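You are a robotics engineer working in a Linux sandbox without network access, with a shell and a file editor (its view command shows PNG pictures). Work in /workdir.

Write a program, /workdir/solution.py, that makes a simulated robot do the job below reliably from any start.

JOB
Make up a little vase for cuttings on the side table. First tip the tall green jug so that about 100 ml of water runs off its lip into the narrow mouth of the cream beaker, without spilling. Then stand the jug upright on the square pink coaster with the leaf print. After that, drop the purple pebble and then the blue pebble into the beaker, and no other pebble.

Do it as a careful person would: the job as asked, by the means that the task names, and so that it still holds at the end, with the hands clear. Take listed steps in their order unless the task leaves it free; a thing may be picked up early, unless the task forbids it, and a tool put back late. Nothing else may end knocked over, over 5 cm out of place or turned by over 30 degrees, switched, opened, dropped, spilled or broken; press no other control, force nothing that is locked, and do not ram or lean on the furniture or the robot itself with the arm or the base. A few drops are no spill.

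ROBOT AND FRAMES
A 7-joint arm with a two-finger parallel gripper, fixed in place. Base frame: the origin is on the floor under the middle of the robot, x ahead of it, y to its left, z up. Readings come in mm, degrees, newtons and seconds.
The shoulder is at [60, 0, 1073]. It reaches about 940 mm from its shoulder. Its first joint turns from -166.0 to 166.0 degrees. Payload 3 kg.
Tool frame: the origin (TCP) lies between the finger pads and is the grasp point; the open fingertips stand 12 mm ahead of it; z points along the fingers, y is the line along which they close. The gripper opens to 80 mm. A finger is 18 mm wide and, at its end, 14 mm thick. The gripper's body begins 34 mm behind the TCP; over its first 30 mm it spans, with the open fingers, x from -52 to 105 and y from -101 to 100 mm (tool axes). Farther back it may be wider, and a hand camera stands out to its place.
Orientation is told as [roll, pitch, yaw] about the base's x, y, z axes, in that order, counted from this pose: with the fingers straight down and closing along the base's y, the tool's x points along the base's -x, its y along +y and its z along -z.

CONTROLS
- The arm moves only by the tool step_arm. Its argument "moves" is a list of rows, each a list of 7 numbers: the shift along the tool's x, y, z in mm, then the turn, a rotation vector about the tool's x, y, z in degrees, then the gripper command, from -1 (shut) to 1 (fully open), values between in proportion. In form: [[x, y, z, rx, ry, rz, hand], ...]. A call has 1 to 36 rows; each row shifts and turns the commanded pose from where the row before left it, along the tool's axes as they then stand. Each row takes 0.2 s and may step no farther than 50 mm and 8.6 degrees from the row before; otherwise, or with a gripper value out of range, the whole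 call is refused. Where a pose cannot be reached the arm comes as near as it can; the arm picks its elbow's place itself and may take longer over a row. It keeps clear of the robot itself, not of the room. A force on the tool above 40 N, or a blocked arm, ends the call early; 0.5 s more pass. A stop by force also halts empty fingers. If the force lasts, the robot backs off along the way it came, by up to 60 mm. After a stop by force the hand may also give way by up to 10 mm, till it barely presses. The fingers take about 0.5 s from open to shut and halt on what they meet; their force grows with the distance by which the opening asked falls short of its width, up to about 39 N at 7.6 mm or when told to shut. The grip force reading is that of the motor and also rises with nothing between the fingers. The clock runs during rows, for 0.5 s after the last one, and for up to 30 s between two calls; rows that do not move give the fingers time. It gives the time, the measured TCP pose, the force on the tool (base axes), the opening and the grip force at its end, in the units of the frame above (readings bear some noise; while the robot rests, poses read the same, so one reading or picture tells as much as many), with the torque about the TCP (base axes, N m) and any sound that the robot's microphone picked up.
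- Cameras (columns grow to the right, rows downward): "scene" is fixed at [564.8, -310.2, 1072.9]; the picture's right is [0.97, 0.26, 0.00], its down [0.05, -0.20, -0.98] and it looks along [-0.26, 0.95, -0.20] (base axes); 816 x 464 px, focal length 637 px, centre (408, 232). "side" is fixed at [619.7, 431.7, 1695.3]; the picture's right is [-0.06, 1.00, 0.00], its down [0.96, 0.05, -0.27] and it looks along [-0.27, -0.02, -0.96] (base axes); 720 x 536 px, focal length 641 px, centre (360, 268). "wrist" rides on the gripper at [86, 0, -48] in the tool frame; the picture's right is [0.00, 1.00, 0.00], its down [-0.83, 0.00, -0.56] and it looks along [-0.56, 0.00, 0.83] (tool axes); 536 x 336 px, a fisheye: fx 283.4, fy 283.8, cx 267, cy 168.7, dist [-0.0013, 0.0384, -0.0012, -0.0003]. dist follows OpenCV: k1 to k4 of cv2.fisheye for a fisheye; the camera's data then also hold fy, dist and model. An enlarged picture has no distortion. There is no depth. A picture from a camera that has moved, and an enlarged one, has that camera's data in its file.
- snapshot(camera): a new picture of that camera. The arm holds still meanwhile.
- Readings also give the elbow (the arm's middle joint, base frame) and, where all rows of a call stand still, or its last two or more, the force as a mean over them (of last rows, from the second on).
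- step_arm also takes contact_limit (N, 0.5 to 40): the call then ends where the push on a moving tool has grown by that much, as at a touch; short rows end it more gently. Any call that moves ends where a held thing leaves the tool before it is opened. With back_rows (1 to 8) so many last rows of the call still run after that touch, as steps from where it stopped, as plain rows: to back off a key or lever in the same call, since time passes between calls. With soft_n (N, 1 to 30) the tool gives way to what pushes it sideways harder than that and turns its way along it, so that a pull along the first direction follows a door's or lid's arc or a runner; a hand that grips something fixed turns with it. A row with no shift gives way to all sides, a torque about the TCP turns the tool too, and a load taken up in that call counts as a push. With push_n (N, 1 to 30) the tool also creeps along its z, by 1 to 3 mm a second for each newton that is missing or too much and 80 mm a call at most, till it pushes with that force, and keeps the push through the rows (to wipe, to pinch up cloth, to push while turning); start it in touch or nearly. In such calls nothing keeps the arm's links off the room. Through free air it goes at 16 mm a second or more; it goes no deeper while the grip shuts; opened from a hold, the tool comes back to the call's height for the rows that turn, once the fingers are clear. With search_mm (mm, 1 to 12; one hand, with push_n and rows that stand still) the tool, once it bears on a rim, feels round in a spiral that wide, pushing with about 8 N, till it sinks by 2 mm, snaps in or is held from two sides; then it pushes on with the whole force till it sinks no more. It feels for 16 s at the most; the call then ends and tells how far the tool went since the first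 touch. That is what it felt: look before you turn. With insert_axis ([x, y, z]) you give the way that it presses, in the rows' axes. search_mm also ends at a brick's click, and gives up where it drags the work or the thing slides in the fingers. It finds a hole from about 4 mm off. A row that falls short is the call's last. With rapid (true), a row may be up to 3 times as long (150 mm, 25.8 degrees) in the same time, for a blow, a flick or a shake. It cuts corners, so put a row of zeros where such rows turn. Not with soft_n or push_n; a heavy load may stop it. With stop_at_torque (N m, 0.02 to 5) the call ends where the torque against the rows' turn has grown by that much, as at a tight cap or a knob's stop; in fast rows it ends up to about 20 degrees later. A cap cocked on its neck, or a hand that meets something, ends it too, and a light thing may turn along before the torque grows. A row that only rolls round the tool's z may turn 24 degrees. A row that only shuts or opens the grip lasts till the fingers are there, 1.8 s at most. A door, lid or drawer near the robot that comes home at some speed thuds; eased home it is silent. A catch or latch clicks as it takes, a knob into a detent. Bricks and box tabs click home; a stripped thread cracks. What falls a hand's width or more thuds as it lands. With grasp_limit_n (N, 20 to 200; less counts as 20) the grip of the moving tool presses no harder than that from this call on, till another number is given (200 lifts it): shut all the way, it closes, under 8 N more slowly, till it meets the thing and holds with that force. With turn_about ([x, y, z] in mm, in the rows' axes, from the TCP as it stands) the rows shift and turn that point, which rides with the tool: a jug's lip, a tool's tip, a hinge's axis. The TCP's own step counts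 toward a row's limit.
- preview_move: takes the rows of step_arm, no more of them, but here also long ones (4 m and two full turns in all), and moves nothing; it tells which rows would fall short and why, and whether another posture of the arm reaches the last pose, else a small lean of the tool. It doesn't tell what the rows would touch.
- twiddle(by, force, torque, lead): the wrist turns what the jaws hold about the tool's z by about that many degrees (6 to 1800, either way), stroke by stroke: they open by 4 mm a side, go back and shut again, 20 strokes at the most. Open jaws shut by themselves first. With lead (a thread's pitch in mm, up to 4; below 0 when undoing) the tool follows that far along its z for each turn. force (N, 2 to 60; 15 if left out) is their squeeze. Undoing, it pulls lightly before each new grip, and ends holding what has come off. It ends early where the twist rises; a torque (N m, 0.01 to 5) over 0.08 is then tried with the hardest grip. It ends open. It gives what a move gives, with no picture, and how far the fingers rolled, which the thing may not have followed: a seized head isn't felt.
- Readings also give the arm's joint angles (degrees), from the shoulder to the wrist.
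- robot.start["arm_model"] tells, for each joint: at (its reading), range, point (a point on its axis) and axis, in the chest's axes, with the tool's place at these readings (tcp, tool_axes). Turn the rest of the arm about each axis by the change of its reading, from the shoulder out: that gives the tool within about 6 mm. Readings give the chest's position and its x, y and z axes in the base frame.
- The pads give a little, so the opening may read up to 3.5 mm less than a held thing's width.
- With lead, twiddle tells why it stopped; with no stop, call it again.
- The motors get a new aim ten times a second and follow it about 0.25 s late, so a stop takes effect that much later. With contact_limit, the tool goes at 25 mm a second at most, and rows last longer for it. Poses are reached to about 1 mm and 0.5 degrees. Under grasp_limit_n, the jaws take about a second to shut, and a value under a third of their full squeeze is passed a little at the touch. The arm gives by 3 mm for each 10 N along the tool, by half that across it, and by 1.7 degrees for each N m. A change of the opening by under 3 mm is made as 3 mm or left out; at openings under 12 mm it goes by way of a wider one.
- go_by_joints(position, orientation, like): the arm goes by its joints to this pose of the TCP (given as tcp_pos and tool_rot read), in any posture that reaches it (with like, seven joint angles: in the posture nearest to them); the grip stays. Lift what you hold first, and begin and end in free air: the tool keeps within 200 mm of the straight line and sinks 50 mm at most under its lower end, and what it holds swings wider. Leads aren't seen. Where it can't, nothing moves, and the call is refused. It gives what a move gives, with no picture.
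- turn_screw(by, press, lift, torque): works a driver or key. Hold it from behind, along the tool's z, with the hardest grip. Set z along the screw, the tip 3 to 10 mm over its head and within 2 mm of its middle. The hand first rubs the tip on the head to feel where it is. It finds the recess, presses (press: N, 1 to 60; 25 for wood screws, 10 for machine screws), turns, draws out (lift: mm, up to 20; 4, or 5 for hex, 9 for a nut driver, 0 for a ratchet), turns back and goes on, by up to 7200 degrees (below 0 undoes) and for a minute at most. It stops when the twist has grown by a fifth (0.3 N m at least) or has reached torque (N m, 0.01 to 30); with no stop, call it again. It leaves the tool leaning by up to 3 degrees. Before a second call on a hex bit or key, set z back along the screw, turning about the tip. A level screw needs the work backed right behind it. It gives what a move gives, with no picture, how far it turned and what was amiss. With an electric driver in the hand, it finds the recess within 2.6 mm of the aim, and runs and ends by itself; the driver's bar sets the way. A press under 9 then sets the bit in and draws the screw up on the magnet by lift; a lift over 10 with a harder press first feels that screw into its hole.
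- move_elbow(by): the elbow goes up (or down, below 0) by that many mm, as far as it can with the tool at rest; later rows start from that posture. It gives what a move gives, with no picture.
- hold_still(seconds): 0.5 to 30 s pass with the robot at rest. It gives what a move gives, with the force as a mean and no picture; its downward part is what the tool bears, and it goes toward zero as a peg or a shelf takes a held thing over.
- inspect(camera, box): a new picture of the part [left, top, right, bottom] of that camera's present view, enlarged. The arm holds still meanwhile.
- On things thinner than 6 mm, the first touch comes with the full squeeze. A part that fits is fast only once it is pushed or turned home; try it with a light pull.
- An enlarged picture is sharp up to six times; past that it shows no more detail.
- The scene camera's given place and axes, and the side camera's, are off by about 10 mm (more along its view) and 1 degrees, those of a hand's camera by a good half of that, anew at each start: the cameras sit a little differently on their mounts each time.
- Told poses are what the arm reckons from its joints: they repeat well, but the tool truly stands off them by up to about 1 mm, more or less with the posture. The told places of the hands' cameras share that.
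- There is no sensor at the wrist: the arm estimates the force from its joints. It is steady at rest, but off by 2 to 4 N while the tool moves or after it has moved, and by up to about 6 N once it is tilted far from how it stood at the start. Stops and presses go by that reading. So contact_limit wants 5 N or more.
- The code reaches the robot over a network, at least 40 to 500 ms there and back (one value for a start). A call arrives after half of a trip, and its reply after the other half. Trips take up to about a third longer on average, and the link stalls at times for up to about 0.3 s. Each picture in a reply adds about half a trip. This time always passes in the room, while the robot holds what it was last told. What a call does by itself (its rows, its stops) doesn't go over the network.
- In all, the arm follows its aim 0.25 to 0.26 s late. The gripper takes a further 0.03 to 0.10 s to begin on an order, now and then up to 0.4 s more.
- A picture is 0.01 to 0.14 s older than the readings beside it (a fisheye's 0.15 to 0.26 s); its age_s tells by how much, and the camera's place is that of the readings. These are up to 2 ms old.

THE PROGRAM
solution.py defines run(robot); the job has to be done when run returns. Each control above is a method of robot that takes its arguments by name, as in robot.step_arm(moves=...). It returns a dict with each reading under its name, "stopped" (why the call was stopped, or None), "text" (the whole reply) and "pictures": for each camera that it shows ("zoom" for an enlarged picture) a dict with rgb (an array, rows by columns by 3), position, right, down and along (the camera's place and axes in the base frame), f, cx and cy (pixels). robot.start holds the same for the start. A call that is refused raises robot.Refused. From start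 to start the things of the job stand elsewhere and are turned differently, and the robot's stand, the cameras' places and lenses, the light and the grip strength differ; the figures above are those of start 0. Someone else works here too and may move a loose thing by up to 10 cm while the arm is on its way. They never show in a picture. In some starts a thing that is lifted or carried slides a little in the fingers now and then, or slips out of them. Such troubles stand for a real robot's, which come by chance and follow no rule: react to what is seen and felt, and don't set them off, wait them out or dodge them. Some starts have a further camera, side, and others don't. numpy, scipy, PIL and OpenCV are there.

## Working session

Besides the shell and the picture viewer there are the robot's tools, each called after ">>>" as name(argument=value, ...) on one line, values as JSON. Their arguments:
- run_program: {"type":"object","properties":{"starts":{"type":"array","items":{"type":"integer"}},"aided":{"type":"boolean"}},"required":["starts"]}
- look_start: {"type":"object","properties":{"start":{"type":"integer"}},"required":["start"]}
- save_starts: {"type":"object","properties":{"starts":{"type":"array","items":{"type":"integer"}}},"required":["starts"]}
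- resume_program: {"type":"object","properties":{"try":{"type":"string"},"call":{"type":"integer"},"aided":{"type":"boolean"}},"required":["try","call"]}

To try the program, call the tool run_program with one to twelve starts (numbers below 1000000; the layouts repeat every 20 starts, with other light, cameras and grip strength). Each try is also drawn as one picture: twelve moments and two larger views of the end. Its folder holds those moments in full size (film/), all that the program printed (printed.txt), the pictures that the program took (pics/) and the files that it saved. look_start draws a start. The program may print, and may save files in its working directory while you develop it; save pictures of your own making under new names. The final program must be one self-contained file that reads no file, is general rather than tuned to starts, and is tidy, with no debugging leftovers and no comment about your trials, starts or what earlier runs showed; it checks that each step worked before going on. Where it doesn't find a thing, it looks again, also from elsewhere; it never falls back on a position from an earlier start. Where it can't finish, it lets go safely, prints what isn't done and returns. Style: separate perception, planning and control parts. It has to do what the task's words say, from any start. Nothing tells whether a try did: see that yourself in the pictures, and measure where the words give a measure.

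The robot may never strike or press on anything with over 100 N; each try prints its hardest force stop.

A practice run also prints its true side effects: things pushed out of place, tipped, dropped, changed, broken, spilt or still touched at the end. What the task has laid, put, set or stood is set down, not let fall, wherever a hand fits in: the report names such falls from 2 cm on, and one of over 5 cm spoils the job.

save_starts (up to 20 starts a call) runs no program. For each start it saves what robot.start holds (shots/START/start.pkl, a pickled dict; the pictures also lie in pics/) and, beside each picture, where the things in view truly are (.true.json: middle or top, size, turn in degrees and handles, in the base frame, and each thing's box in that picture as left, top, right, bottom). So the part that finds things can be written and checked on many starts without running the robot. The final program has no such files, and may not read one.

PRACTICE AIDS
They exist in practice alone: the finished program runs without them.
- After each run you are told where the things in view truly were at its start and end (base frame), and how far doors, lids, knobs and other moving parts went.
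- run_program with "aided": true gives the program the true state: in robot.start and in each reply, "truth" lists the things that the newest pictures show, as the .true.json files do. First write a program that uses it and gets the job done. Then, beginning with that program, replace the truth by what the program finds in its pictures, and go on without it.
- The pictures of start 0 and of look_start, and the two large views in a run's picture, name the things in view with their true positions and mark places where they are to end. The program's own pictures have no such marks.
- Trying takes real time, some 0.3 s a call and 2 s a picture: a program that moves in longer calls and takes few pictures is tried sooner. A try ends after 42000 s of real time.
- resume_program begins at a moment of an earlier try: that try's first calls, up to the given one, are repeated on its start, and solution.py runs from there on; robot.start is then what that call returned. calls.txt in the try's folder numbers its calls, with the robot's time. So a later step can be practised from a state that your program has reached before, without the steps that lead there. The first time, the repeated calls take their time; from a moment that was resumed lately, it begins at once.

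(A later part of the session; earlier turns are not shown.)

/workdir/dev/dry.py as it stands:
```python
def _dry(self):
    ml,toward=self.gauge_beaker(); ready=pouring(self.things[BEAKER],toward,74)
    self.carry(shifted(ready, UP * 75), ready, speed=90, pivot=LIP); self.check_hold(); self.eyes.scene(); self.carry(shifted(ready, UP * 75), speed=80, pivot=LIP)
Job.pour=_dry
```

```bash
cd /workdir && ls && wc -l dev/parts/* dev/dry.py && cat dev/parts/a_base.py dev/parts/b_perception.py
```

```text
__pycache__
dev
pics
runs
shots
solution.py
start0
tmp
  124 dev/parts/a_base.py
  443 dev/parts/b_perception.py
  362 dev/parts/c_planning.py
  112 dev/parts/d_control.py
  442 dev/parts/e_job.py
   42 dev/parts/z_dev.py
    4 dev/dry.py
 1529 total
"""Pour 100 ml from the jug into the beaker, stand the jug on the coaster, drop in two pebbles.

Lengths are in mm, angles in degrees, and poses are 4 x 4 matrices in the robot's base frame.
"""
import cv2
import numpy as np
from scipy.ndimage import gaussian_filter1d, map_coordinates
from scipy.optimize import brentq
from scipy.spatial.transform import Rotation
from scipy.stats import trim_mean

# ---------------------------------------------------------------------------------------------
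# Geometry and the shapes of the things
# ---------------------------------------------------------------------------------------------

AHEAD, LEFT, UP = np.eye(3)
TOOL_DOWN = np.diag([-1.0, 1.0, -1.0])

# The jug's frame: origin in the middle of its foot, x toward the handle. Profiles are (r, z).
JUG_WALL = np.array([[65.0, 0.5], [62.0, 80.5], [44.7, 170.2], [55.0, 230.0]])
JUG_INSIDE = np.array([[62.4, 3.0], [59.5, 80.5], [42.2, 170.2], [52.5, 230.0]])
JUG_HANDLE = np.array([[70, 197], [96, 191], [105, 183], [111.5, 173], [109, 156], [98, 135], [81, 97]])
HANDLE_RADIUS = 6.3
HANDLE_SLOPE = -27.0
HANDLE_GRIP = np.array([91.1, 0.0, 179.4])
JUG_HEIGHT, JUG_RADIUS, JUG_SIDE_AREA = 230.0, 65.0, 24500.0
LIP = np.array([-55.0, 0.0, JUG_HEIGHT])
TOE = np.array([-JUG_RADIUS, 0.0, 0.0])

BEAKER_HEIGHT, BEAKER_RADIUS, BEAKER_MOUTH = 85.0, 38.0, 32.4
BEAKER_INSIDE = np.array([[24.5, 5.0], [31.0, 14.0], [33.7, 27.0], [33.4, 60.0], [32.4, 85.0]])
COASTER_HEIGHT, COASTER_SIDE = 5.0, 95.0
PEBBLE_SIZE = np.array([36.0, 27.0, 19.0])

TARGET_ML = 100.0


class Trouble(Exception):
    """A step did not work out."""


def unit(v):
    return v / np.linalg.norm(v, axis=-1, keepdims=True)


def heading(degrees):
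    a = np.radians(degrees)
    return np.stack([np.cos(a), np.sin(a), np.zeros_like(a)], axis=-1)


def bearing(v):
    return float(np.degrees(np.arctan2(v[1], v[0])))


def wrap(degrees):
    return (degrees + 180.0) % 360.0 - 180.0


def gap(a, b):
    """Distance between two points as seen from above."""
    return float(np.hypot(a[0] - b[0], a[1] - b[1]))


def spin(vector):
    """Rotation matrix of a rotation vector in degrees."""
    return Rotation.from_rotvec(np.radians(vector)).as_matrix()


def spin_vector(matrix):
    return np.degrees(Rotation.from_matrix(matrix).as_rotvec())


def axes_from(z, x):
    z = unit(z)
    x = unit(x - z * (x @ z))
    return np.column_stack([x, np.cross(z, x), z])


def pose(axes, at, point=np.zeros(3)):
    """The pose with these axes that has its own `point` at the place `at`."""
    result = np.eye(4)
    result[:3, :3], result[:3, 3] = axes, at - axes @ point
    return result


def standing(at, yaw):
    return pose(spin(UP * yaw), at)


def apply(transform, points):
    return points @ transform[:3, :3].T + transform[:3, 3]


def inverse(transform):
    return np.linalg.inv(transform)


def shifted(transform, by):
    return pose(transform[:3, :3], place(transform) + by)


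def backed(tool, distance):
    """The tool's pose drawn back along its fingers."""
    return shifted(tool, -distance * tool[:3, 2])


def place(transform):
    return transform[:3, 3]


def yaw_of(transform):
    return bearing(transform[:3, 0])


def tilt_of(transform):
    return float(np.degrees(np.arccos(np.clip(transform[2, 2], -1, 1))))


def volume(inside, level):
    """The ml that an upright vessel with the profile `inside` holds up to a level."""
    heights = np.linspace(inside[0, 1], level, 50)
    return float(np.pi * np.mean(np.interp(heights, inside[:, 1], inside[:, 0]) ** 2) * (level - inside[0, 1]) / 1000)


# ---------------------------------------------------------------------------------------------
# Perception
# ---------------------------------------------------------------------------------------------

MAP_STEP = 2.0
WOOD_TINT = np.array([0.10, -0.11])  # redness and blueness of the table in white light


class View:
    """A picture and the camera that took it; `camera` is the told pose until it is corrected."""

    def __init__(self, picture, tool=None, cast=(0.0, 0.0)):
        self.rgb = picture["rgb"].astype(np.float32)
        axes = Rotation.from_matrix(np.column_stack([picture[key] for key in ("right", "down", "along")]))
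        self.camera = self.told = pose(axes.as_matrix(), np.array(picture["position"], dtype=float))
        self.tool = tool
        self.focal = np.array([picture["f"], picture.get("fy", picture["f"])])
        self.centre = np.array([picture["cx"], picture["cy"]])
        self.fisheye = np.r_[picture["dist"][::-1], 1.0] if picture.get("model") == "fisheye" else None
        red, green, blue = np.moveaxis(self.rgb, -1, 0)
        self.light = (red + green + blue) / 3
        self.redness = np.log((red + 8) / (green + 8)) - cast[0]
        self.blueness = np.log((blue + 8) / (green + 8)) - cast[1]

    def pixels(self, local):
        """Columns and rows of points in the camera's frame."""
        if self.fisheye is None:
            return self.centre + self.focal * local[..., :2] / np.maximum(local[..., 2:], 1e-3)
        off_axis = np.linalg.norm(local[..., :2], axis=-1, keepdims=True) + 1e-9
        angle = np.arctan2(off_axis, local[..., 2:])
        return self.centre + self.focal * local[..., :2] / off_axis * angle * np.polyval(self.fisheye, angle ** 2)

    def project(self, points):
        return self.pixels(apply(inverse(self.camera), points))

    def read(self, image, pixels):
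        """The image's values at these pixels; NaN outside it."""
        return map_coordinates(image.astype(np.float32), [pixels[..., 1], pixels[..., 0]], order=1, cval=np.nan)

    def at(self, image, points):
        return self.read(image, self.project(points))

    def box(self, point, radius):
        """The part of the picture that shows a ball round a point."""
        half = radius * self.focal[0] / np.linalg.norm(point - place(self.camera))
        corners = np.clip(self.project(point) + [[-half], [half]], 0, self.light.shape[::-1])
        return [int(v) for v in corners.ravel()]


def level_grid(middle, reach):
    """Points on a level square round `middle`: a picture read at them is a map seen from above."""
    steps = np.arange(-reach, reach + 1, MAP_STEP)
    return middle + steps[:, None, None] * LEFT + steps[None, :, None] * AHEAD


def ring(radius, z, count):
    """Points of a level circle, and the directions along it."""
    angles = np.arange(count) * 360.0 / count
    return heading(angles) * radius + UP * z, heading(angles + 90)


def along_path(corners, step):
    """Points along a line of straight pieces, clear of its corners, and the directions along it."""
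    points, directions = [], []
    for start, end in zip(corners, corners[1:]):
        count = max(1, int(np.linalg.norm(end - start) / step))
        points.append(start + np.outer((np.arange(count) + 0.5) / count, end - start))
        directions.append(np.tile(unit(end - start), (count, 1)))
    return np.vstack(points), np.vstack(directions)


class Shape:
    """The looks of a thing, in its own frame.

    `mask(view)` is an image that is high on the thing, `tone(view)` one in which its edge is measured.
    `top()` gives points and outward directions of the level outline, `height` above the table, by which
    it is searched for at the turns `yaws`. `outline(eye)` gives the points of its outline as seen from
    an eye, the directions along it and those outward across it.
    """
    yaws, reaches = [0.0], (5, 3, 2)

    def plausible(self, view, thing):
        return True


class JugShape(Shape):
    name, height = "green jug", JUG_HEIGHT
    handle = np.insert(JUG_HANDLE, 1, 0.0, axis=1)

    def mask(self, view):
        return np.clip((-0.02 - view.redness) / 0.06, 0, 1)

    def tone(self, view):
        return view.rgb[..., 1] - view.rgb[..., 0]

    def top(self):
        points, _ = ring(JUG_WALL[-1, 0], 0, 48)
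        return points, unit(points)

    def covers(self, eye, points):
        """Whether the jug's body lies on the lines of sight through these points."""
        rays = unit(points - eye)
        on_ray = points[:, None] + rays[:, None] * np.r_[-250:-20:5, -20:20:0.5, 20:250:5][:, None]
        wall = np.interp(on_ray[..., 2], JUG_WALL[:, 1], JUG_WALL[:, 0], left=-1, right=-1)
        return (np.hypot(on_ray[..., 0], on_ray[..., 1]) < wall).any(axis=1)

    def body_outline(self, eye):
        profile, slopes = along_path(np.insert(JUG_WALL, 1, 0.0, axis=1), 6)
        cosines = (profile[:, 0] + slopes[:, 0] / slopes[:, 2] * (eye[2] - profile[:, 2])) / (gap(eye, UP) + 1e-6)
        grazed = np.abs(cosines) < 0.98
        curves = [ring(radius, z, 72) for radius, z in JUG_WALL[[0, 1, 3]]]
        for side in (-1, 1):
            out = heading(bearing(eye) + side * np.degrees(np.arccos(cosines[grazed])))
            curves.append([out * part[grazed, :1] + UP * part[grazed, 2:] for part in (profile, slopes)])
        points, along = (np.tile(np.vstack(part), (2, 1)) for part in zip(*curves))
        along[len(points) // 2:] *= -1
        across = unit(np.cross(along, points - eye))
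        keep = self.covers(eye, points - 1.5 * across) & ~self.covers(eye, points + 0.7 * across)
        return points[keep], along[keep], across[keep]

    def handle_outline(self, eye):
        tube, along = (np.tile(part, (2, 1)) for part in along_path(self.handle, 4))
        along[len(tube) // 2:] *= -1
        across = unit(np.cross(along, tube - eye))
        beside = unit(tube + (HANDLE_RADIUS + 2) * across - eye)
        keep = np.linalg.norm(np.cross(beside[:, None], tube - eye), axis=-1).min(axis=1) > HANDLE_RADIUS + 1
        keep &= ~self.covers(eye, tube + (HANDLE_RADIUS + 4) * across) & ~self.covers(eye, tube)
        return (tube + HANDLE_RADIUS * across)[keep], along[keep], across[keep]

    def outline(self, eye):
        return tuple(np.vstack(parts) for parts in zip(self.body_outline(eye), self.handle_outline(eye)))

    def handle_seen(self, view, jug):
        """The jug, turned to where the picture shows its handle."""
        tube, mask = along_path(self.handle, 6)[0], cv2.blur(self.mask(view), (5, 5))

        def score(turned):
            hidden = self.covers(apply(inverse(turned), place(view.camera)), tube)
            return np.where(hidden, 0.3, np.nan_to_num(view.at(mask, apply(turned, tube)))).mean()

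        return max((standing(place(jug), yaw) for yaw in range(0, 360, 3)), key=score)


class BeakerShape(Shape):
    """Known by the edge between its bright rim and its darker inside."""
    name, height, reaches = "cream beaker", BEAKER_HEIGHT, (4, 3, 2)

    def mask(self, view):
        return np.log(view.light + 8) * 2.5

    def tone(self, view):
        return 0.4 * view.light

    def top(self):
        points, _ = ring(BEAKER_MOUTH, 0, 48)
        return points, -unit(points)

    def outline(self, eye):
        points, along = ring(BEAKER_MOUTH, BEAKER_HEIGHT, 60)
        return points, along, unit(np.cross(along, points - eye))

    def plausible(self, view, thing):
        rim = apply(thing, ring(BEAKER_MOUTH + 1.5, BEAKER_HEIGHT, 30)[0])
        return np.mean((np.abs(view.at(view.redness, rim) - 0.03) < 0.09) & (view.at(view.blueness, rim) < 0.02)) > 0.5


class CoasterShape(Shape):
    name, height, yaws = "pink coaster", COASTER_HEIGHT, np.arange(0.0, 90.0, 5.0)
    border = along_path(heading(np.arange(45.0, 406.0, 90.0)) * COASTER_SIDE / np.sqrt(2), 7)

    def mask(self, view):
        return np.clip(np.minimum(view.redness - 0.12, view.blueness - 0.02) / 0.06, 0, 1)

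    def tone(self, view):
        return (view.rgb[..., 0] + view.rgb[..., 2]) / 2 - view.rgb[..., 1]

    def top(self):
        points, along = self.border
        return points, np.cross(along, UP)

    def outline(self, eye):
        points, along = self.border
        points = points + UP * self.height
        return points, along, -unit(np.cross(along, points - eye))


class PebbleShape(Shape):
    """`hue` is the sign of the redness that comes with the pebble's blueness, or 0 for one without colour."""
    height, yaws, reaches = PEBBLE_SIZE[2] / 2, np.arange(0.0, 180.0, 15.0), (6, 4, 4)

    def __init__(self, colour, hue):
        self.name, self.hue = colour + " pebble", hue

    def vivid(self, view):
        return ((view.blueness > 0.16) & (view.redness < 0.9 * view.blueness) & (view.light > 60)).astype(np.float32)

    def mask(self, view):
        vivid = self.vivid(view)
        amount, red = (cv2.GaussianBlur(part.astype(np.float32), (0, 0), 7) for part in (vivid, vivid * view.redness))
        if self.hue == 0:
            return np.clip((view.blueness - view.redness + 0.17) / 0.08, 0, 1) * (amount < 0.01)
        return np.clip((view.blueness + 0.06) / 0.15, 0, 1) * (amount > 0.02) * (self.hue * (red - 0.01 * amount) > 0)

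    def tone(self, view):
        return 150 * (view.blueness - 0.6 * view.redness * (self.hue <= 0))

    def top(self):
        points, _ = ring(1.0, 0, 32)
        return points * PEBBLE_SIZE / 2, unit(points / PEBBLE_SIZE)

    def outline(self, eye):
        half, middle = PEBBLE_SIZE / 2, UP * self.height
        axes = axes_from((eye - middle) / half, AHEAD)
        points, along = (part @ axes.T * half for part in ring(1.0, 0, 32))
        return points + middle, unit(along), -unit(np.cross(along, points + middle - eye))

    def plausible(self, view, thing):
        """It has its colour, and there is wood round it."""
        coloured = np.nan_to_num(view.at(self.vivid(view), level_grid(place(thing) + UP * self.height, 10))).mean()
        around = apply(thing, ring(27, 0, 60)[0])
        tints = np.column_stack([view.at(view.redness, around), view.at(view.blueness, around)])
        light = view.at(view.light, around)
        wood = (np.abs(tints - WOOD_TINT) < 0.07).all(axis=1) & (np.abs(light - np.roll(light, 1)) < 0.06 * light)
        return wood.mean() > 0.3 and (self.hue == 0 or coloured > 0.12)


JUG, BEAKER, COASTER = JugShape(), BeakerShape(), CoasterShape()
PURPLE, BLUE, GREY = PebbleShape("purple", 1), PebbleShape("blue", -1), PebbleShape("grey", 0)


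def search(view, shape, middle, reach):
    """The pose of a standing shape within `reach` of `middle` whose top fits best, and a score up to 1."""
    margin = 36
    grid = level_grid(middle + UP * shape.height, reach + margin * MAP_STEP)
    flat = cv2.GaussianBlur(view.at(shape.mask(view), grid), (5, 5), 0.9)
    slopes = np.nan_to_num(np.array(np.gradient(flat))[::-1])
    slopes /= np.hypot(np.linalg.norm(slopes, axis=0), 0.08)
    size, best, best_score = len(grid) - 2 * margin, None, -1.0
    for yaw in shape.yaws:
        points, across = (part @ spin(UP * yaw).T for part in shape.top())
        score = np.zeros((size, size))
        for (column, row), (x, y) in zip(np.rint(points[:, :2] / MAP_STEP).astype(int) + margin, across[:, :2]):
            part = slopes[:, row:row + size, column:column + size]
            score -= (x * part[0] + y * part[1]) / len(points)
        if score.max() > best_score:
            row, column = np.unravel_index(score.argmax(), score.shape)
            best, best_score = standing(grid[row + margin, column + margin] - UP * shape.height, yaw), score.max()
    return best, best_score


def trace(view, shape, seen, reach):
    """Looks for edges within `reach` pixels of a shape's outline; `seen` is its pose in the camera's frame.

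    Gives the outline's points that have an edge, for each the plane through the camera in which that
    edge lies (scaled so that distances from it come in pixels), and how many points were in view.
    """
    points, along, across = shape.outline(place(inverse(seen)))
    rays, along, across = unit(apply(seen, points)), along @ seen[:3, :3].T, across @ seen[:3, :3].T
    steps = np.arange(-reach - 2, reach + 2.1, 0.5)
    pixels = view.pixels(rays[:, None] + across[:, None] * steps[:, None] / view.focal[0])
    tones, masks = (view.read(image, pixels) for image in (shape.tone(view), shape.mask(view)))
    in_view = np.isfinite(tones).all(axis=1)
    fall = -2 * gaussian_filter1d(np.nan_to_num(tones), 1.5, axis=1, order=1)
    fitting = np.clip(-20 * gaussian_filter1d(np.nan_to_num(masks), 2.5, axis=1, order=1), 0, 1)
    index = 3 + (np.clip(fall, 0, 12) * fitting * np.exp(-0.5 * (steps / (reach + 1)) ** 2))[:, 3:-3].argmax(axis=1)
    rows = np.arange(len(points))
    for _ in range(2):
        index = index - 1 + fall[rows[:, None], index[:, None] + [-1, 0, 1]].argmax(axis=1)
    before, peak, after = (fall[rows, index + step] for step in (-1, 0, 1))
    found = in_view & (peak > 2.0) & (peak >= np.maximum(before, after)) & (fitting[rows, index] > 0.3)
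    offset = steps[index] + 0.25 * (after - before) / np.maximum(2 * peak - before - after, 1e-6)
    planes = unit(np.cross(along, rays + across * offset[:, None] / view.focal[0])) * view.focal[0]
    return points[found], planes[found], int(in_view.sum())


def fit(pairs, model, spreads, reaches, first=None):
    """Fits outlines to edges. `pairs` are (view, shape); `model(x)` gives each shape's pose in its camera's frame.

    The unknowns x are expected within `spreads` of zero. The edges are looked for once for each of
    `reaches`, the first time at the poses `first` if they are given. Gives x and, for each pair, the
    share of its outline that lies on an edge.
    """
    x, spreads = np.zeros(len(spreads)), np.array(spreads, dtype=float)

    def misses(values):
        return [(unit(apply(seen, points)) * planes).sum(axis=1)
                for seen, (points, planes, _) in zip(model(values), traces)]

    for reach in reaches:
        traces = [trace(view, shape, seen, reach) for (view, shape), seen in zip(pairs, first or model(x))]
        first, miss = None, np.hstack(misses(x))
        slopes = np.column_stack([np.hstack(misses(x + step)) - miss for step in 0.01 * np.eye(len(x))]) / 0.01
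        change = np.zeros(len(x))
        for scale in reach * np.array([4, 1, 0.5, 0.25, 0.25]):
            weighted = slopes.T / (1 + ((miss + slopes @ change) / scale) ** 2)
            change = -np.linalg.solve(weighted @ slopes + np.diag(spreads ** -2), weighted @ miss + x / spreads ** 2)
        x = x + change
    return x, [(np.abs(miss) < reaches[-1] / 1.4).sum() / max(count, 25) for miss, (_, _, count) in zip(misses(x), traces)]


def moved(thing, x, y, z, turn):
    return standing(place(thing) + [x, y, z], yaw_of(thing) + turn)


def refine(view, shape, thing, rise=0.01, reaches=None):
    """The pose of a standing thing near `thing` that fits the picture, and the share of its outline seen there."""
    x, (share,) = fit([(view, shape)], lambda x: [inverse(view.camera) @ moved(thing, *x)], [10, 10, rise, 5],
                      reaches or shape.reaches)
    return moved(thing, *x), share


def locate(view, shape, near, reach, rises=(0.0,)):
    """A standing thing's pose within `reach` of the point `near`, or None; `rises` are heights to try."""
    thing, score = max((search(view, shape, near + UP * rise, reach) for rise in rises), key=lambda found: found[1])
    if score < 0.35:
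        return None
    if shape is JUG:
        thing = JUG.handle_seen(view, thing)
    thing, share = refine(view, shape, thing, rise=20.0 if len(rises) > 1 else 0.01)
    return thing if share > 0.6 and shape.plausible(view, thing) else None


def spot_jug(view):
    """Roughly where the jug stands, by the size of the largest smooth green patch in a view from the side."""
    smooth = cv2.GaussianBlur(view.light, (0, 0), 1.0)
    grain = cv2.blur(np.abs(cv2.Laplacian(smooth, cv2.CV_32F)) / (smooth + 20), (7, 7))
    grey = (np.abs(view.redness) < 0.2) & (np.abs(view.redness + view.blueness) < 0.1) & (np.abs(view.light - 165) < 70)
    redness, blueness = (cv2.blur(tint - np.median(tint[grey]), (3, 3)) for tint in (view.redness, view.blueness))
    green = (redness < -0.08) & (blueness < -0.02) & (blueness > -0.3)
    count, labels, stats, _ = cv2.connectedComponentsWithStats(
        cv2.erode((green & (grain < 0.012)).astype(np.uint8), np.ones((11, 11))))
    if count < 2 or stats[1:, cv2.CC_STAT_AREA].max() < 400:
        return None
    seed = (labels == 1 + stats[1:, cv2.CC_STAT_AREA].argmax()).astype(np.uint8)
    rows, columns = np.nonzero(cv2.dilate(seed, np.ones((25, 25))) & green)
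    ray = np.r_[(np.array([columns.mean(), rows.mean()]) - view.centre) / view.focal, 1.0]
    depth = view.focal[0] * np.sqrt(JUG_SIDE_AREA * np.linalg.norm(ray) / len(rows))
    return apply(view.camera, ray * depth) - UP * 0.47 * JUG_HEIGHT


def colour_cast(view, middle):
    """How much redder and bluer than in white light the table looks round a point on it."""
    grid = level_grid(middle, 90)
    tints = np.stack([view.at(view.redness, grid), view.at(view.blueness, grid)], axis=-1).reshape(-1, 2) - WOOD_TINT
    wood = (np.abs(tints) < 0.1).all(axis=1)
    return np.median(tints[wood], axis=0) if wood.mean() > 0.1 else np.zeros(2)


class Mount:
    """How the hand's camera truly sits, compared with what the robot tells.

    `shift` and `turn` are in the tool's axes; `offset` lies between the told places of camera and tool.
    """

    def __init__(self, shift=np.zeros(3), turn=np.zeros(3), offset=np.zeros(3)):
        self.shift, self.turn, self.offset = shift, turn, offset

    def camera(self, view):
        axes = view.tool[:3, :3]
        return pose(spin(axes @ self.turn) @ view.told[:3, :3], place(view.told) - self.offset + axes @ self.shift)


def calibrate(sightings):
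    """Fits the camera's mount, the table's height and the things' poses to sightings (view, shape, pose, key).

    Sightings with the same key show a thing at the same place. Gives the mount, the poses by key, and
    the share of each sighting's outline that agrees.
    """
    views = {sighting[0] for sighting in sightings}
    offset = np.linalg.lstsq(np.vstack([np.hstack([np.eye(3), view.tool[:3, :3]]) for view in views] + [0.3 * np.eye(6)[:3]]),
                             np.hstack([place(view.told) - place(view.tool) for view in views] + [np.zeros(3)]),
                             rcond=None)[0][:3]
    guesses = {key: thing for _, _, thing, key in reversed(sightings)}
    table = np.median([place(thing)[2] for _, _, thing, _ in sightings])

    def unpack(x):
        things = {key: moved(thing, dx, dy, table + x[6] - place(thing)[2], turn)
                  for (key, thing), (dx, dy, turn) in zip(guesses.items(), x[7:].reshape(-1, 3))}
        return Mount(x[:3], x[3:6], offset), things

    def model(x):
        mount, things = unpack(x)
        return [inverse(mount.camera(view)) @ things[key] for view, _, _, key in sightings]

    first = [inverse(view.camera) @ moved(thing, 0, 0, 0, 90 * round((yaw_of(guesses[key]) - yaw_of(thing)) / 90))
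             for view, _, thing, key in sightings]
    x, shares = fit([sighting[:2] for sighting in sightings], model, [8] * 3 + [1] * 3 + [30] + [20, 20, 5] * len(guesses),
                    (3, 4, 2, 2), first)
    return (*unpack(x), shares)


def held_jug(view, held):
    """The jug's pose in the tool's frame, near the pose `held`, and the share of its outline seen there.

    The jug turns about the pinch and slides between the pads, but cannot move across them.
    """
    def slipped(x):
        return pose(spin(x[:3]), x[3:]) @ held

    tool = inverse(view.camera) @ view.tool
    x, (share,) = fit([(view, JUG)], lambda x: [tool @ slipped(x)], [0.7, 0.7, 0.7, 0.5, 0.1, 0.5], (24, 14, 8, 4, 2, 2))
    return slipped(x), share


def wall_edge(view, vessel, inside, image, levels):
    """The height among `levels` at which an image falls most on a vessel's inner wall, and by how much.

    `inside` is the wall's profile. The edge is measured on the far side, where the eye sees it best.
    """
    eye = apply(inverse(vessel), place(view.camera))
    around = heading(bearing(-eye) + np.arange(-40.0, 40.0, 0.5))
    wall = around[:, None] * np.interp(levels, inside[:, 1], inside[:, 0])[:, None] + UP * levels[:, None]
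    tones = view.at(image, apply(vessel, wall))
    for radius, z in inside[-2:]:
        crossing = wall + (eye - wall) * (z - wall[..., 2:]) / (eye[2] - wall[..., 2:])
        tones[(np.hypot(crossing[..., 0], crossing[..., 1]) > radius - 1) & (wall[..., 2] < z)] = np.nan
    step = levels[1] - levels[0]
    strips = tones.reshape(-1, 10, len(levels)).mean(axis=1)
    fall = np.nan_to_num(-gaussian_filter1d(strips, 0.6 / step, axis=1, order=1, mode="nearest") * 1.5 / step)
    overall = gaussian_filter1d(fall.mean(axis=0), 0.6 / step)
    close = fall * (np.abs(levels - levels[overall.argmax()]) < 3)
    clear = close.max(axis=1) >= 0.5 * np.median(close.max(axis=1))
    return trim_mean(levels[close.argmax(axis=1)][clear], 0.2), close.max(axis=1).mean()


def jug_fill(view, jug):
    """The water in the standing jug in ml, from the strip of wet wall above its dark floor, or None."""
    floor, contrast = wall_edge(view, jug, JUG_INSIDE, -np.log(view.light), np.arange(-12.0, 20.0, 0.1))
    surface, wetness = wall_edge(view, jug, JUG_INSIDE, view.blueness, np.arange(floor + 6, floor + 50, 0.1))
    jug_fill.dbg = floor, contrast, surface, wetness
    return volume(JUG_INSIDE, JUG_INSIDE[0, 1] + surface - floor) if min(contrast, 4 * wetness) > 0.03 else None


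def beaker_fill(view, beaker):
    """The water in the beaker in ml, from an enlarged view into it, or None."""
    beaker, share = refine(view, BEAKER, beaker, reaches=(14, 8, 5))
    if share < 0.5:
        return None
    surface, wetness = wall_edge(view, beaker, BEAKER_INSIDE, view.blueness - view.redness, np.arange(10.0, 78.0, 0.1))
    beaker_fill.dbg = surface, wetness
    return volume(BEAKER_INSIDE, surface) if wetness > 0.04 else 0.0
```

```bash
cd /workdir && cat dev/parts/c_planning.py dev/parts/d_control.py
```

```text
# ---------------------------------------------------------------------------------------------
# Planning
# ---------------------------------------------------------------------------------------------

CAMERA_ON_TOOL = pose(axes_from(np.array([-0.562, 0.0, 0.827]), LEFT), np.array([86.0, 0.0, -48.0]))
HANDLE_OPENING, MOUTH_OPENING, PEBBLE_OPENING = 34.0, 40.0, 50.0
ROW_SECONDS, MAX_TILT = 0.2, 100.0
EASY_YAW, MAX_TWIST = 225.0, 145.0  # of a hand that points down, counted from the outward bearing

# Balls (x, y, z, radius) that enclose the palm, its block, the camera and the wrist.
HAND_BALLS = np.array([[0, y, z, 25] for y in np.linspace(-78, 78, 7) for z in (-57, -85)]
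                      + [[-36, 0, -64, 20], [-36, 0, -88, 20], [88, 0, -58, 26], [55, 0, -80, 20]]
                      + [[0, 0, z, 50] for z in (-135, -175, -215)], dtype=float)
STAND_LOW, STAND_HIGH = np.array([-200.0, -135.0, 0.0]), np.array([175.0, 235.0, 745.0])


def handle_grip():
    """The tool in the jug's frame: it pinches the handle's top arm from above and below.

    The arm crosses the pads diagonally, for the longest bearing, and close to the handle's
    corner, so that the lower arm leans on a finger once the jug is tipped.
    """
    outward = spin(-LEFT * HANDLE_SLOPE) @ AHEAD
    axes = axes_from(-LEFT - outward, outward - LEFT)
    return backed(pose(axes, HANDLE_GRIP), 2.5)


def tipped(point, at, toward, tilt):
    """The jug tipped toward a bearing, with its own `point` at the place `at`."""
    return pose(spin(UP * (toward + 180)) @ spin(-LEFT * tilt), at, point)


def camera_pose(eye, target, top_toward):
    """The tool's pose whose camera looks from `eye` at `target`, its picture's top toward a bearing."""
    return pose(axes_from(target - eye, heading(top_toward - 90)), eye) @ inverse(CAMERA_ON_TOOL)


def hand_down(at, camera_toward):
    return pose(axes_from(-UP, heading(camera_toward)), at)


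def lift_off(jug):
    """Jug poses that tip it on its toe before lifting, so that the table bears it while it hangs worst."""
    toward = yaw_of(jug) + 180
    toe = apply(jug, TOE)
    return [tipped(TOE, toe - heading(toward) * back + UP * up, toward, tilt)
            for back, up, tilt in ((20, 0, 14), (20, 50, 20), (30, 130, 30))]


def set_down(spot, handle):
    """Jug poses from the carrying height until it stands on `spot`."""
    toe = apply(standing(spot, handle), TOE)
    return [tipped(TOE, toe + UP * up, handle + 180, tilt)
            for up, tilt in ((140, 26), (105, 16), (25, 6), (6, 2), (-1, 0))]


def pouring(beaker, toward, tilt):
    """The jug with its lip over the near side of the beaker's mouth, as low as its foot allows."""
    above = 4 + 4 * max(0.0, 81 - tilt)
    return tipped(LIP, place(beaker) + UP * (BEAKER_HEIGHT + above) - heading(toward) * 20, toward, tilt)


def peeking(spot, toward, ahead, aside, tilt):
    """The jug held so that the hand's camera sees `spot` past its left side."""
    return tipped(LIP, spot + heading(toward) * ahead + heading(toward - 90) * aside + UP * 200, toward, tilt)


def jug_posts(jug):
    """Upright cylinders (foot, radius, height) that enclose the standing jug."""
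    return [(apply(jug, np.array([out, 0.0, up])), radius, height) for out, up, radius, height in
            ((0, 0, 65, 100), (0, 100, 56, 130), (78, 60, 14, 145), (103, 125, 15, 75))]


def beaker_post(beaker):
    return place(beaker), BEAKER_RADIUS, BEAKER_HEIGHT


def pebble_post(pebble):
    return place(pebble), 16.0, PEBBLE_SIZE[2]


def best_of(choices, rate, ceiling):
    """Of (cost, choice) pairs the choice whose rating, up to `ceiling`, most exceeds its cost; and that rating."""
    best, best_rating, best_score = None, -np.inf, -np.inf
    for cost, choice in sorted(choices, key=lambda pair: pair[0]):
        if ceiling - cost <= best_score:
            break
        rating = min(ceiling, rate(choice))
        if rating - cost > best_score:
            best, best_rating, best_score = choice, rating, rating - cost
    return best, best_rating


class Flow:
    """The water in the jug: a pool that runs over the neck as over a weir."""
    HEADS = np.linspace(0.0, 30.0, 16)
    RATE, POWER, DEAD_HEAD = 0.6, 2.0, 0.0
    RISE_ROWS, HOLD_ROWS, BACK_ROWS = 8, 8, 4

    def __init__(self, ml):
        self.ml = ml

    @staticmethod
    def pool(tilt, heads):
        """The ml in the tipped jug when the water stands that high over the weir."""
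        sin, cos = np.sin(np.radians(tilt)), np.cos(np.radians(tilt))
        weir = (JUG_INSIDE[2:] @ [-sin, cos]).max()
        z = np.arange(JUG_INSIDE[0, 1] + 0.5, JUG_INSIDE[2 if tilt > 80 else 3, 1])
        radius = np.interp(z, JUG_INSIDE[:, 1], JUG_INSIDE[:, 0])
        wet = np.clip((weir + np.asarray(heads)[..., None] - z * cos) / sin / radius, -1, 1)
        return (radius ** 2 * (np.arccos(-wet) + wet * np.sqrt(1 - wet ** 2))).sum(axis=-1) / 1000

    def onset(self):
        """The tilt at which the water reaches the weir."""
        return brentq(lambda tilt: self.pool(tilt, 0.0) - max(self.ml, 5.0), 30, 110)

    def tilts(self, first, peak):
        """The tilts of one portion, a row each."""
        return np.r_[np.linspace(first, peak, self.RISE_ROWS + 1)[1:], np.full(self.HOLD_ROWS, peak),
                     np.linspace(peak, first - 2, self.BACK_ROWS + 1)[1:]]

    def poured(self, ml, tilts):
        """How much of `ml` runs out while the jug goes through these tilts."""
        left = ml
        for tilt in np.interp(np.arange(0, len(tilts), 0.25), np.arange(len(tilts)), tilts):
            head = np.interp(left, self.pool(tilt, self.HEADS), self.HEADS)
            left -= min(left, self.RATE * max(0.0, head - self.DEAD_HEAD) ** self.POWER * ROW_SECONDS / 4)
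        return ml - left

    def portion(self, first, wanted):
        """The tilts, from `first` on, that pour the wanted ml."""
        def excess(peak):
            return self.poured(self.ml, self.tilts(first, peak)) - wanted

        return self.tilts(first, brentq(excess, first - 20, MAX_TILT, xtol=0.01) if excess(MAX_TILT) > 0 else MAX_TILT)

    def learn(self, tilts, came):
        """Reckons the water that is left from the ml that came out in a portion."""
        came = max(came, 3.0)
        self.ml = brentq(lambda ml: self.poured(ml, tilts) - came, 0, 2000, xtol=0.1) - came


class Kinematics:
    """The arm's joints, from the model that the robot gives."""

    def __init__(self, start):
        model = start["arm_model"]
        chest = pose(np.array(start["chest axes"], dtype=float).T, np.array(start["chest position"], dtype=float))
        self.zero = np.array(model["at"], dtype=float)
        self.low, self.high = np.array(model["range"], dtype=float).T
        self.points = apply(chest, np.array(model["point"], dtype=float))
        self.axes = unit(np.array(model["axis"], dtype=float)) @ chest[:3, :3].T
        tool_axes = Rotation.from_matrix(np.array(model["tool_axes"]).T).as_matrix()
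        self.tool = chest @ pose(tool_axes, np.array(model["tcp"], dtype=float))

    def forward(self, joints):
        """The tool's pose, and a point and the axis of each joint."""
        chain, points, axes = np.eye(4), [], []
        for turn, point, axis in zip(spin(self.axes * (joints - self.zero)[:, None]), self.points, self.axes):
            points.append(apply(chain, point))
            axes.append(chain[:3, :3] @ axis)
            chain = chain @ pose(turn, point, point)
        return chain @ self.tool, np.array(points), np.array(axes)

    def solve(self, target, joints, rounds=24):
        """Joint angles near `joints` for a pose, and their room to the limits (below 0: out of reach)."""
        middle, half = (self.high + self.low) / 2, (self.high - self.low) / 2
        for left in range(rounds, 0, -1):
            tool, points, axes = self.forward(joints)
            miss = np.r_[(place(target) - place(tool)) / 300,
                         np.radians(spin_vector(target[:3, :3] @ tool[:3, :3].T))]
            jacobian = np.vstack([np.cross(axes, place(tool) - points).T / 300, axes.T])
            pseudo = jacobian.T @ np.linalg.inv(jacobian @ jacobian.T + 1e-3 * np.eye(6))
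            centring = -0.3 * ((joints - middle) / half) ** 5 * (left > 5)
            step = pseudo @ miss + (np.eye(7) - pseudo @ jacobian) @ centring
            step *= 0.35 / max(0.35, np.abs(step).max())
            joints = np.clip(joints + np.degrees(step), self.low, self.high)
        error = 300 * np.linalg.norm(miss)
        return joints, -error if error > 1.5 else float(np.minimum(joints - self.low, self.high - joints).min())


class Planner:
    """Chooses among poses by the room that they leave to the joints' limits and to the things."""

    def __init__(self, start):
        self.arm = Kinematics(start)
        self.shoulder = self.arm.points[1]
        self.limit = np.inf

    def bound(self, point, margin):
        """Whatever lies more than `margin` farther out than this point counts as a wall."""
        self.limit = gap(point, self.shoulder) + margin

    def outward(self, point):
        return bearing(point - self.shoulder)

    def within_reach(self, point, reach):
        """The point, drawn toward the shoulder if it lies farther out than `reach`."""
        return point - heading(self.outward(point)) * max(0.0, gap(point, self.shoulder) - reach)

    def clear_of_wall(self, jug):
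        """The carried jug's pose, drawn back until its lip stays within bounds."""
        lip = apply(jug, LIP)
        return shifted(jug, self.within_reach(lip, self.limit) - lip)

    def twist(self, tool):
        """How far a hand that points down is turned from the middle of its last joint's range."""
        return wrap(yaw_of(tool) - self.outward(place(tool)) - EASY_YAW)

    def route(self, start, end):
        """Poses from one pose of the hand, pointing down, to another, the way round that the wrist allows."""
        first, last = self.twist(start), self.twist(end)
        if abs(last - first) < 100:
            return [end]
        middle = (place(start) + place(end)) / 2
        return [hand_down(middle, self.outward(middle) + EASY_YAW + (first + last) / 2), end]

    def posture(self, tool):
        """Joint angles and their room for a pose, with the hand either level or pointing down."""
        outward = self.outward(place(tool))
        if tool[2, 2] > -0.7 or abs(tool[2, 1]) > 0.45:
            guess = [outward - 40, 45, 20, 125, 90, 95, -100]
        else:
            guess = [outward, 20, 0, 105, 0, 55, -45 - self.twist(tool)]
        return self.arm.solve(tool, np.array(guess, dtype=float))

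    def room(self, tool, table, posts, opening=None, jug=None):
        """A score for a pose: up to 40 with room all round, below 0 if it touches or is out of reach.

        `posts` are upright cylinders (foot, radius, height); `jug` is the pose of a carried jug.
        """
        joints, margin = self.posture(tool)
        if margin < 0:
            return margin - 100
        _, points, _ = self.arm.forward(joints)
        centres = [apply(tool, HAND_BALLS[:, :3]), np.linspace(points[5], points[3], 4)]
        radii = [HAND_BALLS[:, 3], np.full(4, 60.0)]
        above_table = (np.vstack(centres)[:, 2] - np.hstack(radii)).min() - table
        if opening is not None:
            fingers = np.array([[0, side * (opening / 2 + out), z] for side in (-1, 1) for out, z in ((8, 2), (13, -20))])
            centres.append(apply(tool, fingers))
            radii.append([10, 14, 10, 14])
        if jug is not None:
            centres.append(apply(jug, np.array([UP * 30, LIP])))
            radii.append([JUG_RADIUS + 5, 0])
        centres, radii = np.vstack(centres), np.hstack(radii)
        distances = [np.linalg.norm(centres - np.clip(centres, STAND_LOW, STAND_HIGH), axis=1),
                     self.limit - np.linalg.norm((centres - self.shoulder)[:, :2], axis=1)]
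        for foot, radius, height in posts:
            x, y, z = (centres - foot).T
            distances.append(np.hypot(np.maximum(0, np.hypot(x, y) - radius), z - np.clip(z, 0, height)))
        return min(40.0, 2.5 * margin, 2 * above_table, (np.array(distances) - radii).min())

    def viewpoint(self, spot, height, twist, slant=0.0, backs=(0, 60, -60, 120, 180)):
        """A pose for looking down at a spot on the table, with the hand twisted about as asked.

        The eye stands `slant` toward its picture's top, and by one of `backs` toward the robot.
        """
        outward = self.outward(spot)

        def looking(turn, back):
            top = outward + EASY_YAW + turn
            return camera_pose(spot + UP * height + heading(top) * slant - heading(outward) * back, spot, top)

        tool, room = best_of([(0.1 * abs(turn - twist) + 0.15 * abs(back - backs[0]), looking(turn, back))
                              for turn in {float(np.clip(twist, -125, 125)), *range(-120, 121, 40)} for back in backs],
                             lambda tool: 2 * self.room(tool, spot[2], []), 50)
        if room < 0:
            raise Trouble("the camera cannot be brought over the spot")
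        return tool

    def peek_bearing(self, spot, held, ahead, aside, tilt):
        """The bearing toward which the jug is best held for a look past it at a spot."""
        def room(toward):
            jug = peeking(spot, toward, ahead, aside, tilt)
            return self.room(jug @ inverse(held), spot[2], [], jug=jug)

        return best_of([(0.2 * abs(turn - 5), self.outward(spot) + turn) for turn in range(-15, 50, 10)], room, 30)[0]

    def handle_room(self, jug, posts):
        grip = jug @ handle_grip()
        return min(self.room(tool, place(jug)[2], posts) for tool in (grip, backed(grip, 35)))

    def best_handle(self, spot, posts, offsets, liked, keep_off=()):
        """The handle's bearing at which a jug on `spot` is best held, and its score.

        The handle is kept away from the points `keep_off`, where the hand has to get later.
        """
        def score(offset):
            jug = standing(spot, self.outward(spot) + offset)
            crowding = sum(max(0, 170 - gap(apply(jug, HANDLE_GRIP), point)) for point in keep_off)
            return self.handle_room(jug, posts) - 0.15 * abs(offset - liked) - 0.2 * crowding

        offset = max(offsets, key=score)
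        return self.outward(spot) + offset, self.handle_room(standing(spot, self.outward(spot) + offset), posts)

    def jug_turn(self, jug, beaker, posts):
        """By how much to turn the jug where it stands before its handle can be taken."""
        offset = (yaw_of(jug) - self.outward(place(jug))) % 360
        if 160 <= offset <= 245 and self.handle_room(jug, posts) > 15:
            return 0.0
        handle, score = self.best_handle(place(jug), posts, range(170, 250, 15), 205)
        if score < 0:
            raise Trouble("there is no room to take the jug's handle")
        turn = wrap(handle - yaw_of(jug))
        to_beaker = (bearing(place(beaker) - place(jug)) - yaw_of(jug)) * np.sign(turn) % 360
        if gap(place(jug), place(beaker)) < 135 and to_beaker < abs(turn) and abs(turn) > 70:
            turn -= 360 * np.sign(turn)
        return turn if abs(turn) > 5 else 0.0

    def pour_bearing(self, beaker, held):
        """The bearing toward which the jug is best tipped over the beaker."""
        def room(toward):
            jugs = pouring(beaker, toward, 76), pouring(beaker, toward, 97), peeking(place(beaker), toward, 45, 115, 74)
            return min(self.room(jug @ inverse(held), place(beaker)[2], [], jug=jug) for jug in jugs)

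        outward = self.outward(place(beaker))
        toward, rating = best_of([(0.15 * abs(turn - 15), outward + turn) for turn in range(-5, 60, 10)], room, 40)
        if rating < -5:
            raise Trouble("the jug cannot be tipped over the beaker")
        return toward

    def pebble_grip(self, pebble, posts):
        """The tool's pose at a pebble: across its width if there is room, else turned or leaning."""
        table, easy = place(pebble)[2], self.outward(place(pebble)) + EASY_YAW

        def gripping(turn, lean):
            axes = hand_down(UP, yaw_of(pebble) + turn)[:3, :3] @ spin(LEFT * lean)
            lowest = 12 * np.cos(np.radians(lean)) + 9 * abs(np.sin(np.radians(lean)))
            return pose(axes, place(pebble) + UP * (lowest + 2.5) - 5 * axes[:, 2] * [1, 1, 0])

        def rate(tool):
            room = min(self.room(backed(tool, back), table - 50, posts, PEBBLE_OPENING) for back in (0, 50, 100))
            return min(room, 2 * room - 12)

        tool, rating = best_of([(12 * abs(np.sin(np.radians(turn))) + 3 * abs(np.sin(np.radians(2 * turn))) + 0.3 * abs(lean)
                                 + 0.02 * abs(wrap(yaw_of(pebble) + turn - easy)), gripping(turn, lean))
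                                for turn in range(0, 360, 15) for lean in (0, 16, -16, 32, -32)
                                if abs(wrap(yaw_of(pebble) + turn - easy)) < MAX_TWIST], rate, 22)
        if rating < -30:
            raise Trouble("there is no room to take the pebble")
        return tool

    def pebble_drop(self, beaker, tool, posts):
        """The tool's pose with the fingertips just over the beaker's mouth, turned as little as need be."""
        spot = place(beaker) + UP * (BEAKER_HEIGHT + 17)
        return best_of([(0.1 * abs(twist - self.twist(tool)), hand_down(spot, self.outward(spot) + EASY_YAW + twist))
                        for twist in (self.twist(tool), *np.linspace(-MAX_TWIST, MAX_TWIST, 11))],
                       lambda drop: self.room(drop, place(beaker)[2], posts), 30)[0]

    def crossing(self, start, end, table, posts):
        """Poses from one pose of the hand, pointing down, to another, at the lowest height that is free."""
        for height in (140, 220, 290):
            first, last = (shifted(tool, UP * max(0.0, table + height - place(tool)[2])) for tool in (start, end))
            poses = [first, *self.route(first, last)]
            between = [pose(a[:3, :3] @ spin(spin_vector(a[:3, :3].T @ b[:3, :3]) * part), place(a) + (place(b) - place(a)) * part)
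                       for a, b in zip(poses, poses[1:]) for part in (0.2, 0.4, 0.6, 0.8, 1.0)]
            if all(self.room(tool, table, posts, PEBBLE_OPENING) > 12 for tool in between):
                break
        return [*poses, end]


# ---------------------------------------------------------------------------------------------
# Control
# ---------------------------------------------------------------------------------------------

MAX_ROWS, FULL_OPENING = 36, 80.0


class Arm:
    """Moves the tool through poses and keeps the latest readings."""

    def __init__(self, robot):
        self.robot = robot
        self.readings = robot.start
        self.command = 1.0

    @property
    def tool(self):
        axes = Rotation.from_euler("xyz", self.readings["tool_rot"], degrees=True).as_matrix() @ TOOL_DOWN
        return pose(axes, np.array(self.readings["tcp_pos"], dtype=float))

    @property
    def opening(self):
        return self.readings["opening"]

    def call(self, control, **arguments):
        try:
            return getattr(self.robot, control)(**arguments)
        except self.robot.Refused as refusal:
            raise Trouble(f"the robot refused a call: {refusal}") from refusal

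    def drive(self, control, **arguments):
        self.readings = self.call(control, **arguments)
        if self.readings["stopped"]:
            raise Trouble(self.readings["stopped"])

    def row(self, start, end):
        step = inverse(start) @ end
        return [float(v) for v in (*place(step), *spin_vector(step[:3, :3]), self.command)]

    def leg(self, start, end, speed, turn_rate, pivot):
        """The poses, one to a row, that carry the tool's point `pivot` in a straight line."""
        turn = spin_vector(start[:3, :3].T @ end[:3, :3])
        first, last = apply(start, pivot), apply(end, pivot)
        length = np.linalg.norm(last - first)
        swing = np.radians(np.linalg.norm(turn)) * np.linalg.norm(pivot)
        count = max(1, int(np.ceil(max(length / speed, np.linalg.norm(turn) / turn_rate,
                                       (length + swing) / 240) / ROW_SECONDS - 1e-6)))
        return [pose(start[:3, :3] @ spin(turn * part), first + (last - first) * part, pivot)
                for part in np.arange(1, count + 1) / count]

    def follow(self, poses, **options):
        """Runs through poses, one to a row."""
        poses = [self.tool, *poses]
        rows = [self.row(start, end) for start, end in zip(poses, poses[1:])]
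        for first in range(0, len(rows), MAX_ROWS):
            self.drive("step_arm", moves=rows[first:first + MAX_ROWS], **options)

    def move(self, *targets, speed=200.0, turn_rate=40.0, pivot=np.zeros(3), exact=False):
        """Goes through the targets and checks that it arrived; with `exact` it trims what is left."""
        poses = [self.tool]
        for target in targets:
            poses += self.leg(poses[-1], target, speed, turn_rate, pivot)
        self.follow(poses[1:])
        if self.miss(targets[-1]) > (1.2 if exact else 5.0):
            self.follow(self.leg(self.tool, targets[-1], speed / 2, turn_rate / 2, pivot))
        if self.miss(targets[-1]) > 10.0:
            raise Trouble("the arm fell short of its aim")

    def miss(self, target):
        step = inverse(self.tool) @ target
        return max(np.linalg.norm(place(step)), 2 * np.linalg.norm(spin_vector(step[:3, :3])))

    def swing(self, target, joints):
        """Goes by the joints, for large turns of the hand in free air."""
        angles = Rotation.from_matrix(target[:3, :3] @ TOOL_DOWN.T).as_euler("xyz", degrees=True)
        self.drive("go_by_joints", position=place(target).tolist(), orientation=angles.tolist(), like=joints.tolist())

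    def set_opening(self, opening):
        """Sets the opening that the fingers take during the next move."""
        self.command = 2 * opening / FULL_OPENING - 1

    def grip(self, opening, rows=4, **options):
        self.set_opening(opening)
        self.follow([self.tool] * rows, **options)

    def rest(self, seconds):
        self.drive("hold_still", seconds=seconds)


class Eyes:
    """Takes pictures, and corrects those of the hand's camera by what is known of its mount and colours."""

    def __init__(self, arm):
        self.arm = arm
        self.mount, self.cast = Mount(), np.zeros(2)

    def corrected(self, picture):
        view = View(picture, self.arm.tool, self.cast)
        view.camera = self.mount.camera(view)
        return view

    def look(self):
        self.arm.rest(0.5)
        return self.corrected(self.arm.call("snapshot", camera="wrist")["pictures"]["wrist"])

    def zoom(self, view, point, radius):
        return self.corrected(self.arm.call("inspect", camera="wrist", box=view.box(point, radius))["pictures"]["zoom"])

    def scene(self):
        return View(self.arm.call("snapshot", camera="scene")["pictures"]["scene"])
```

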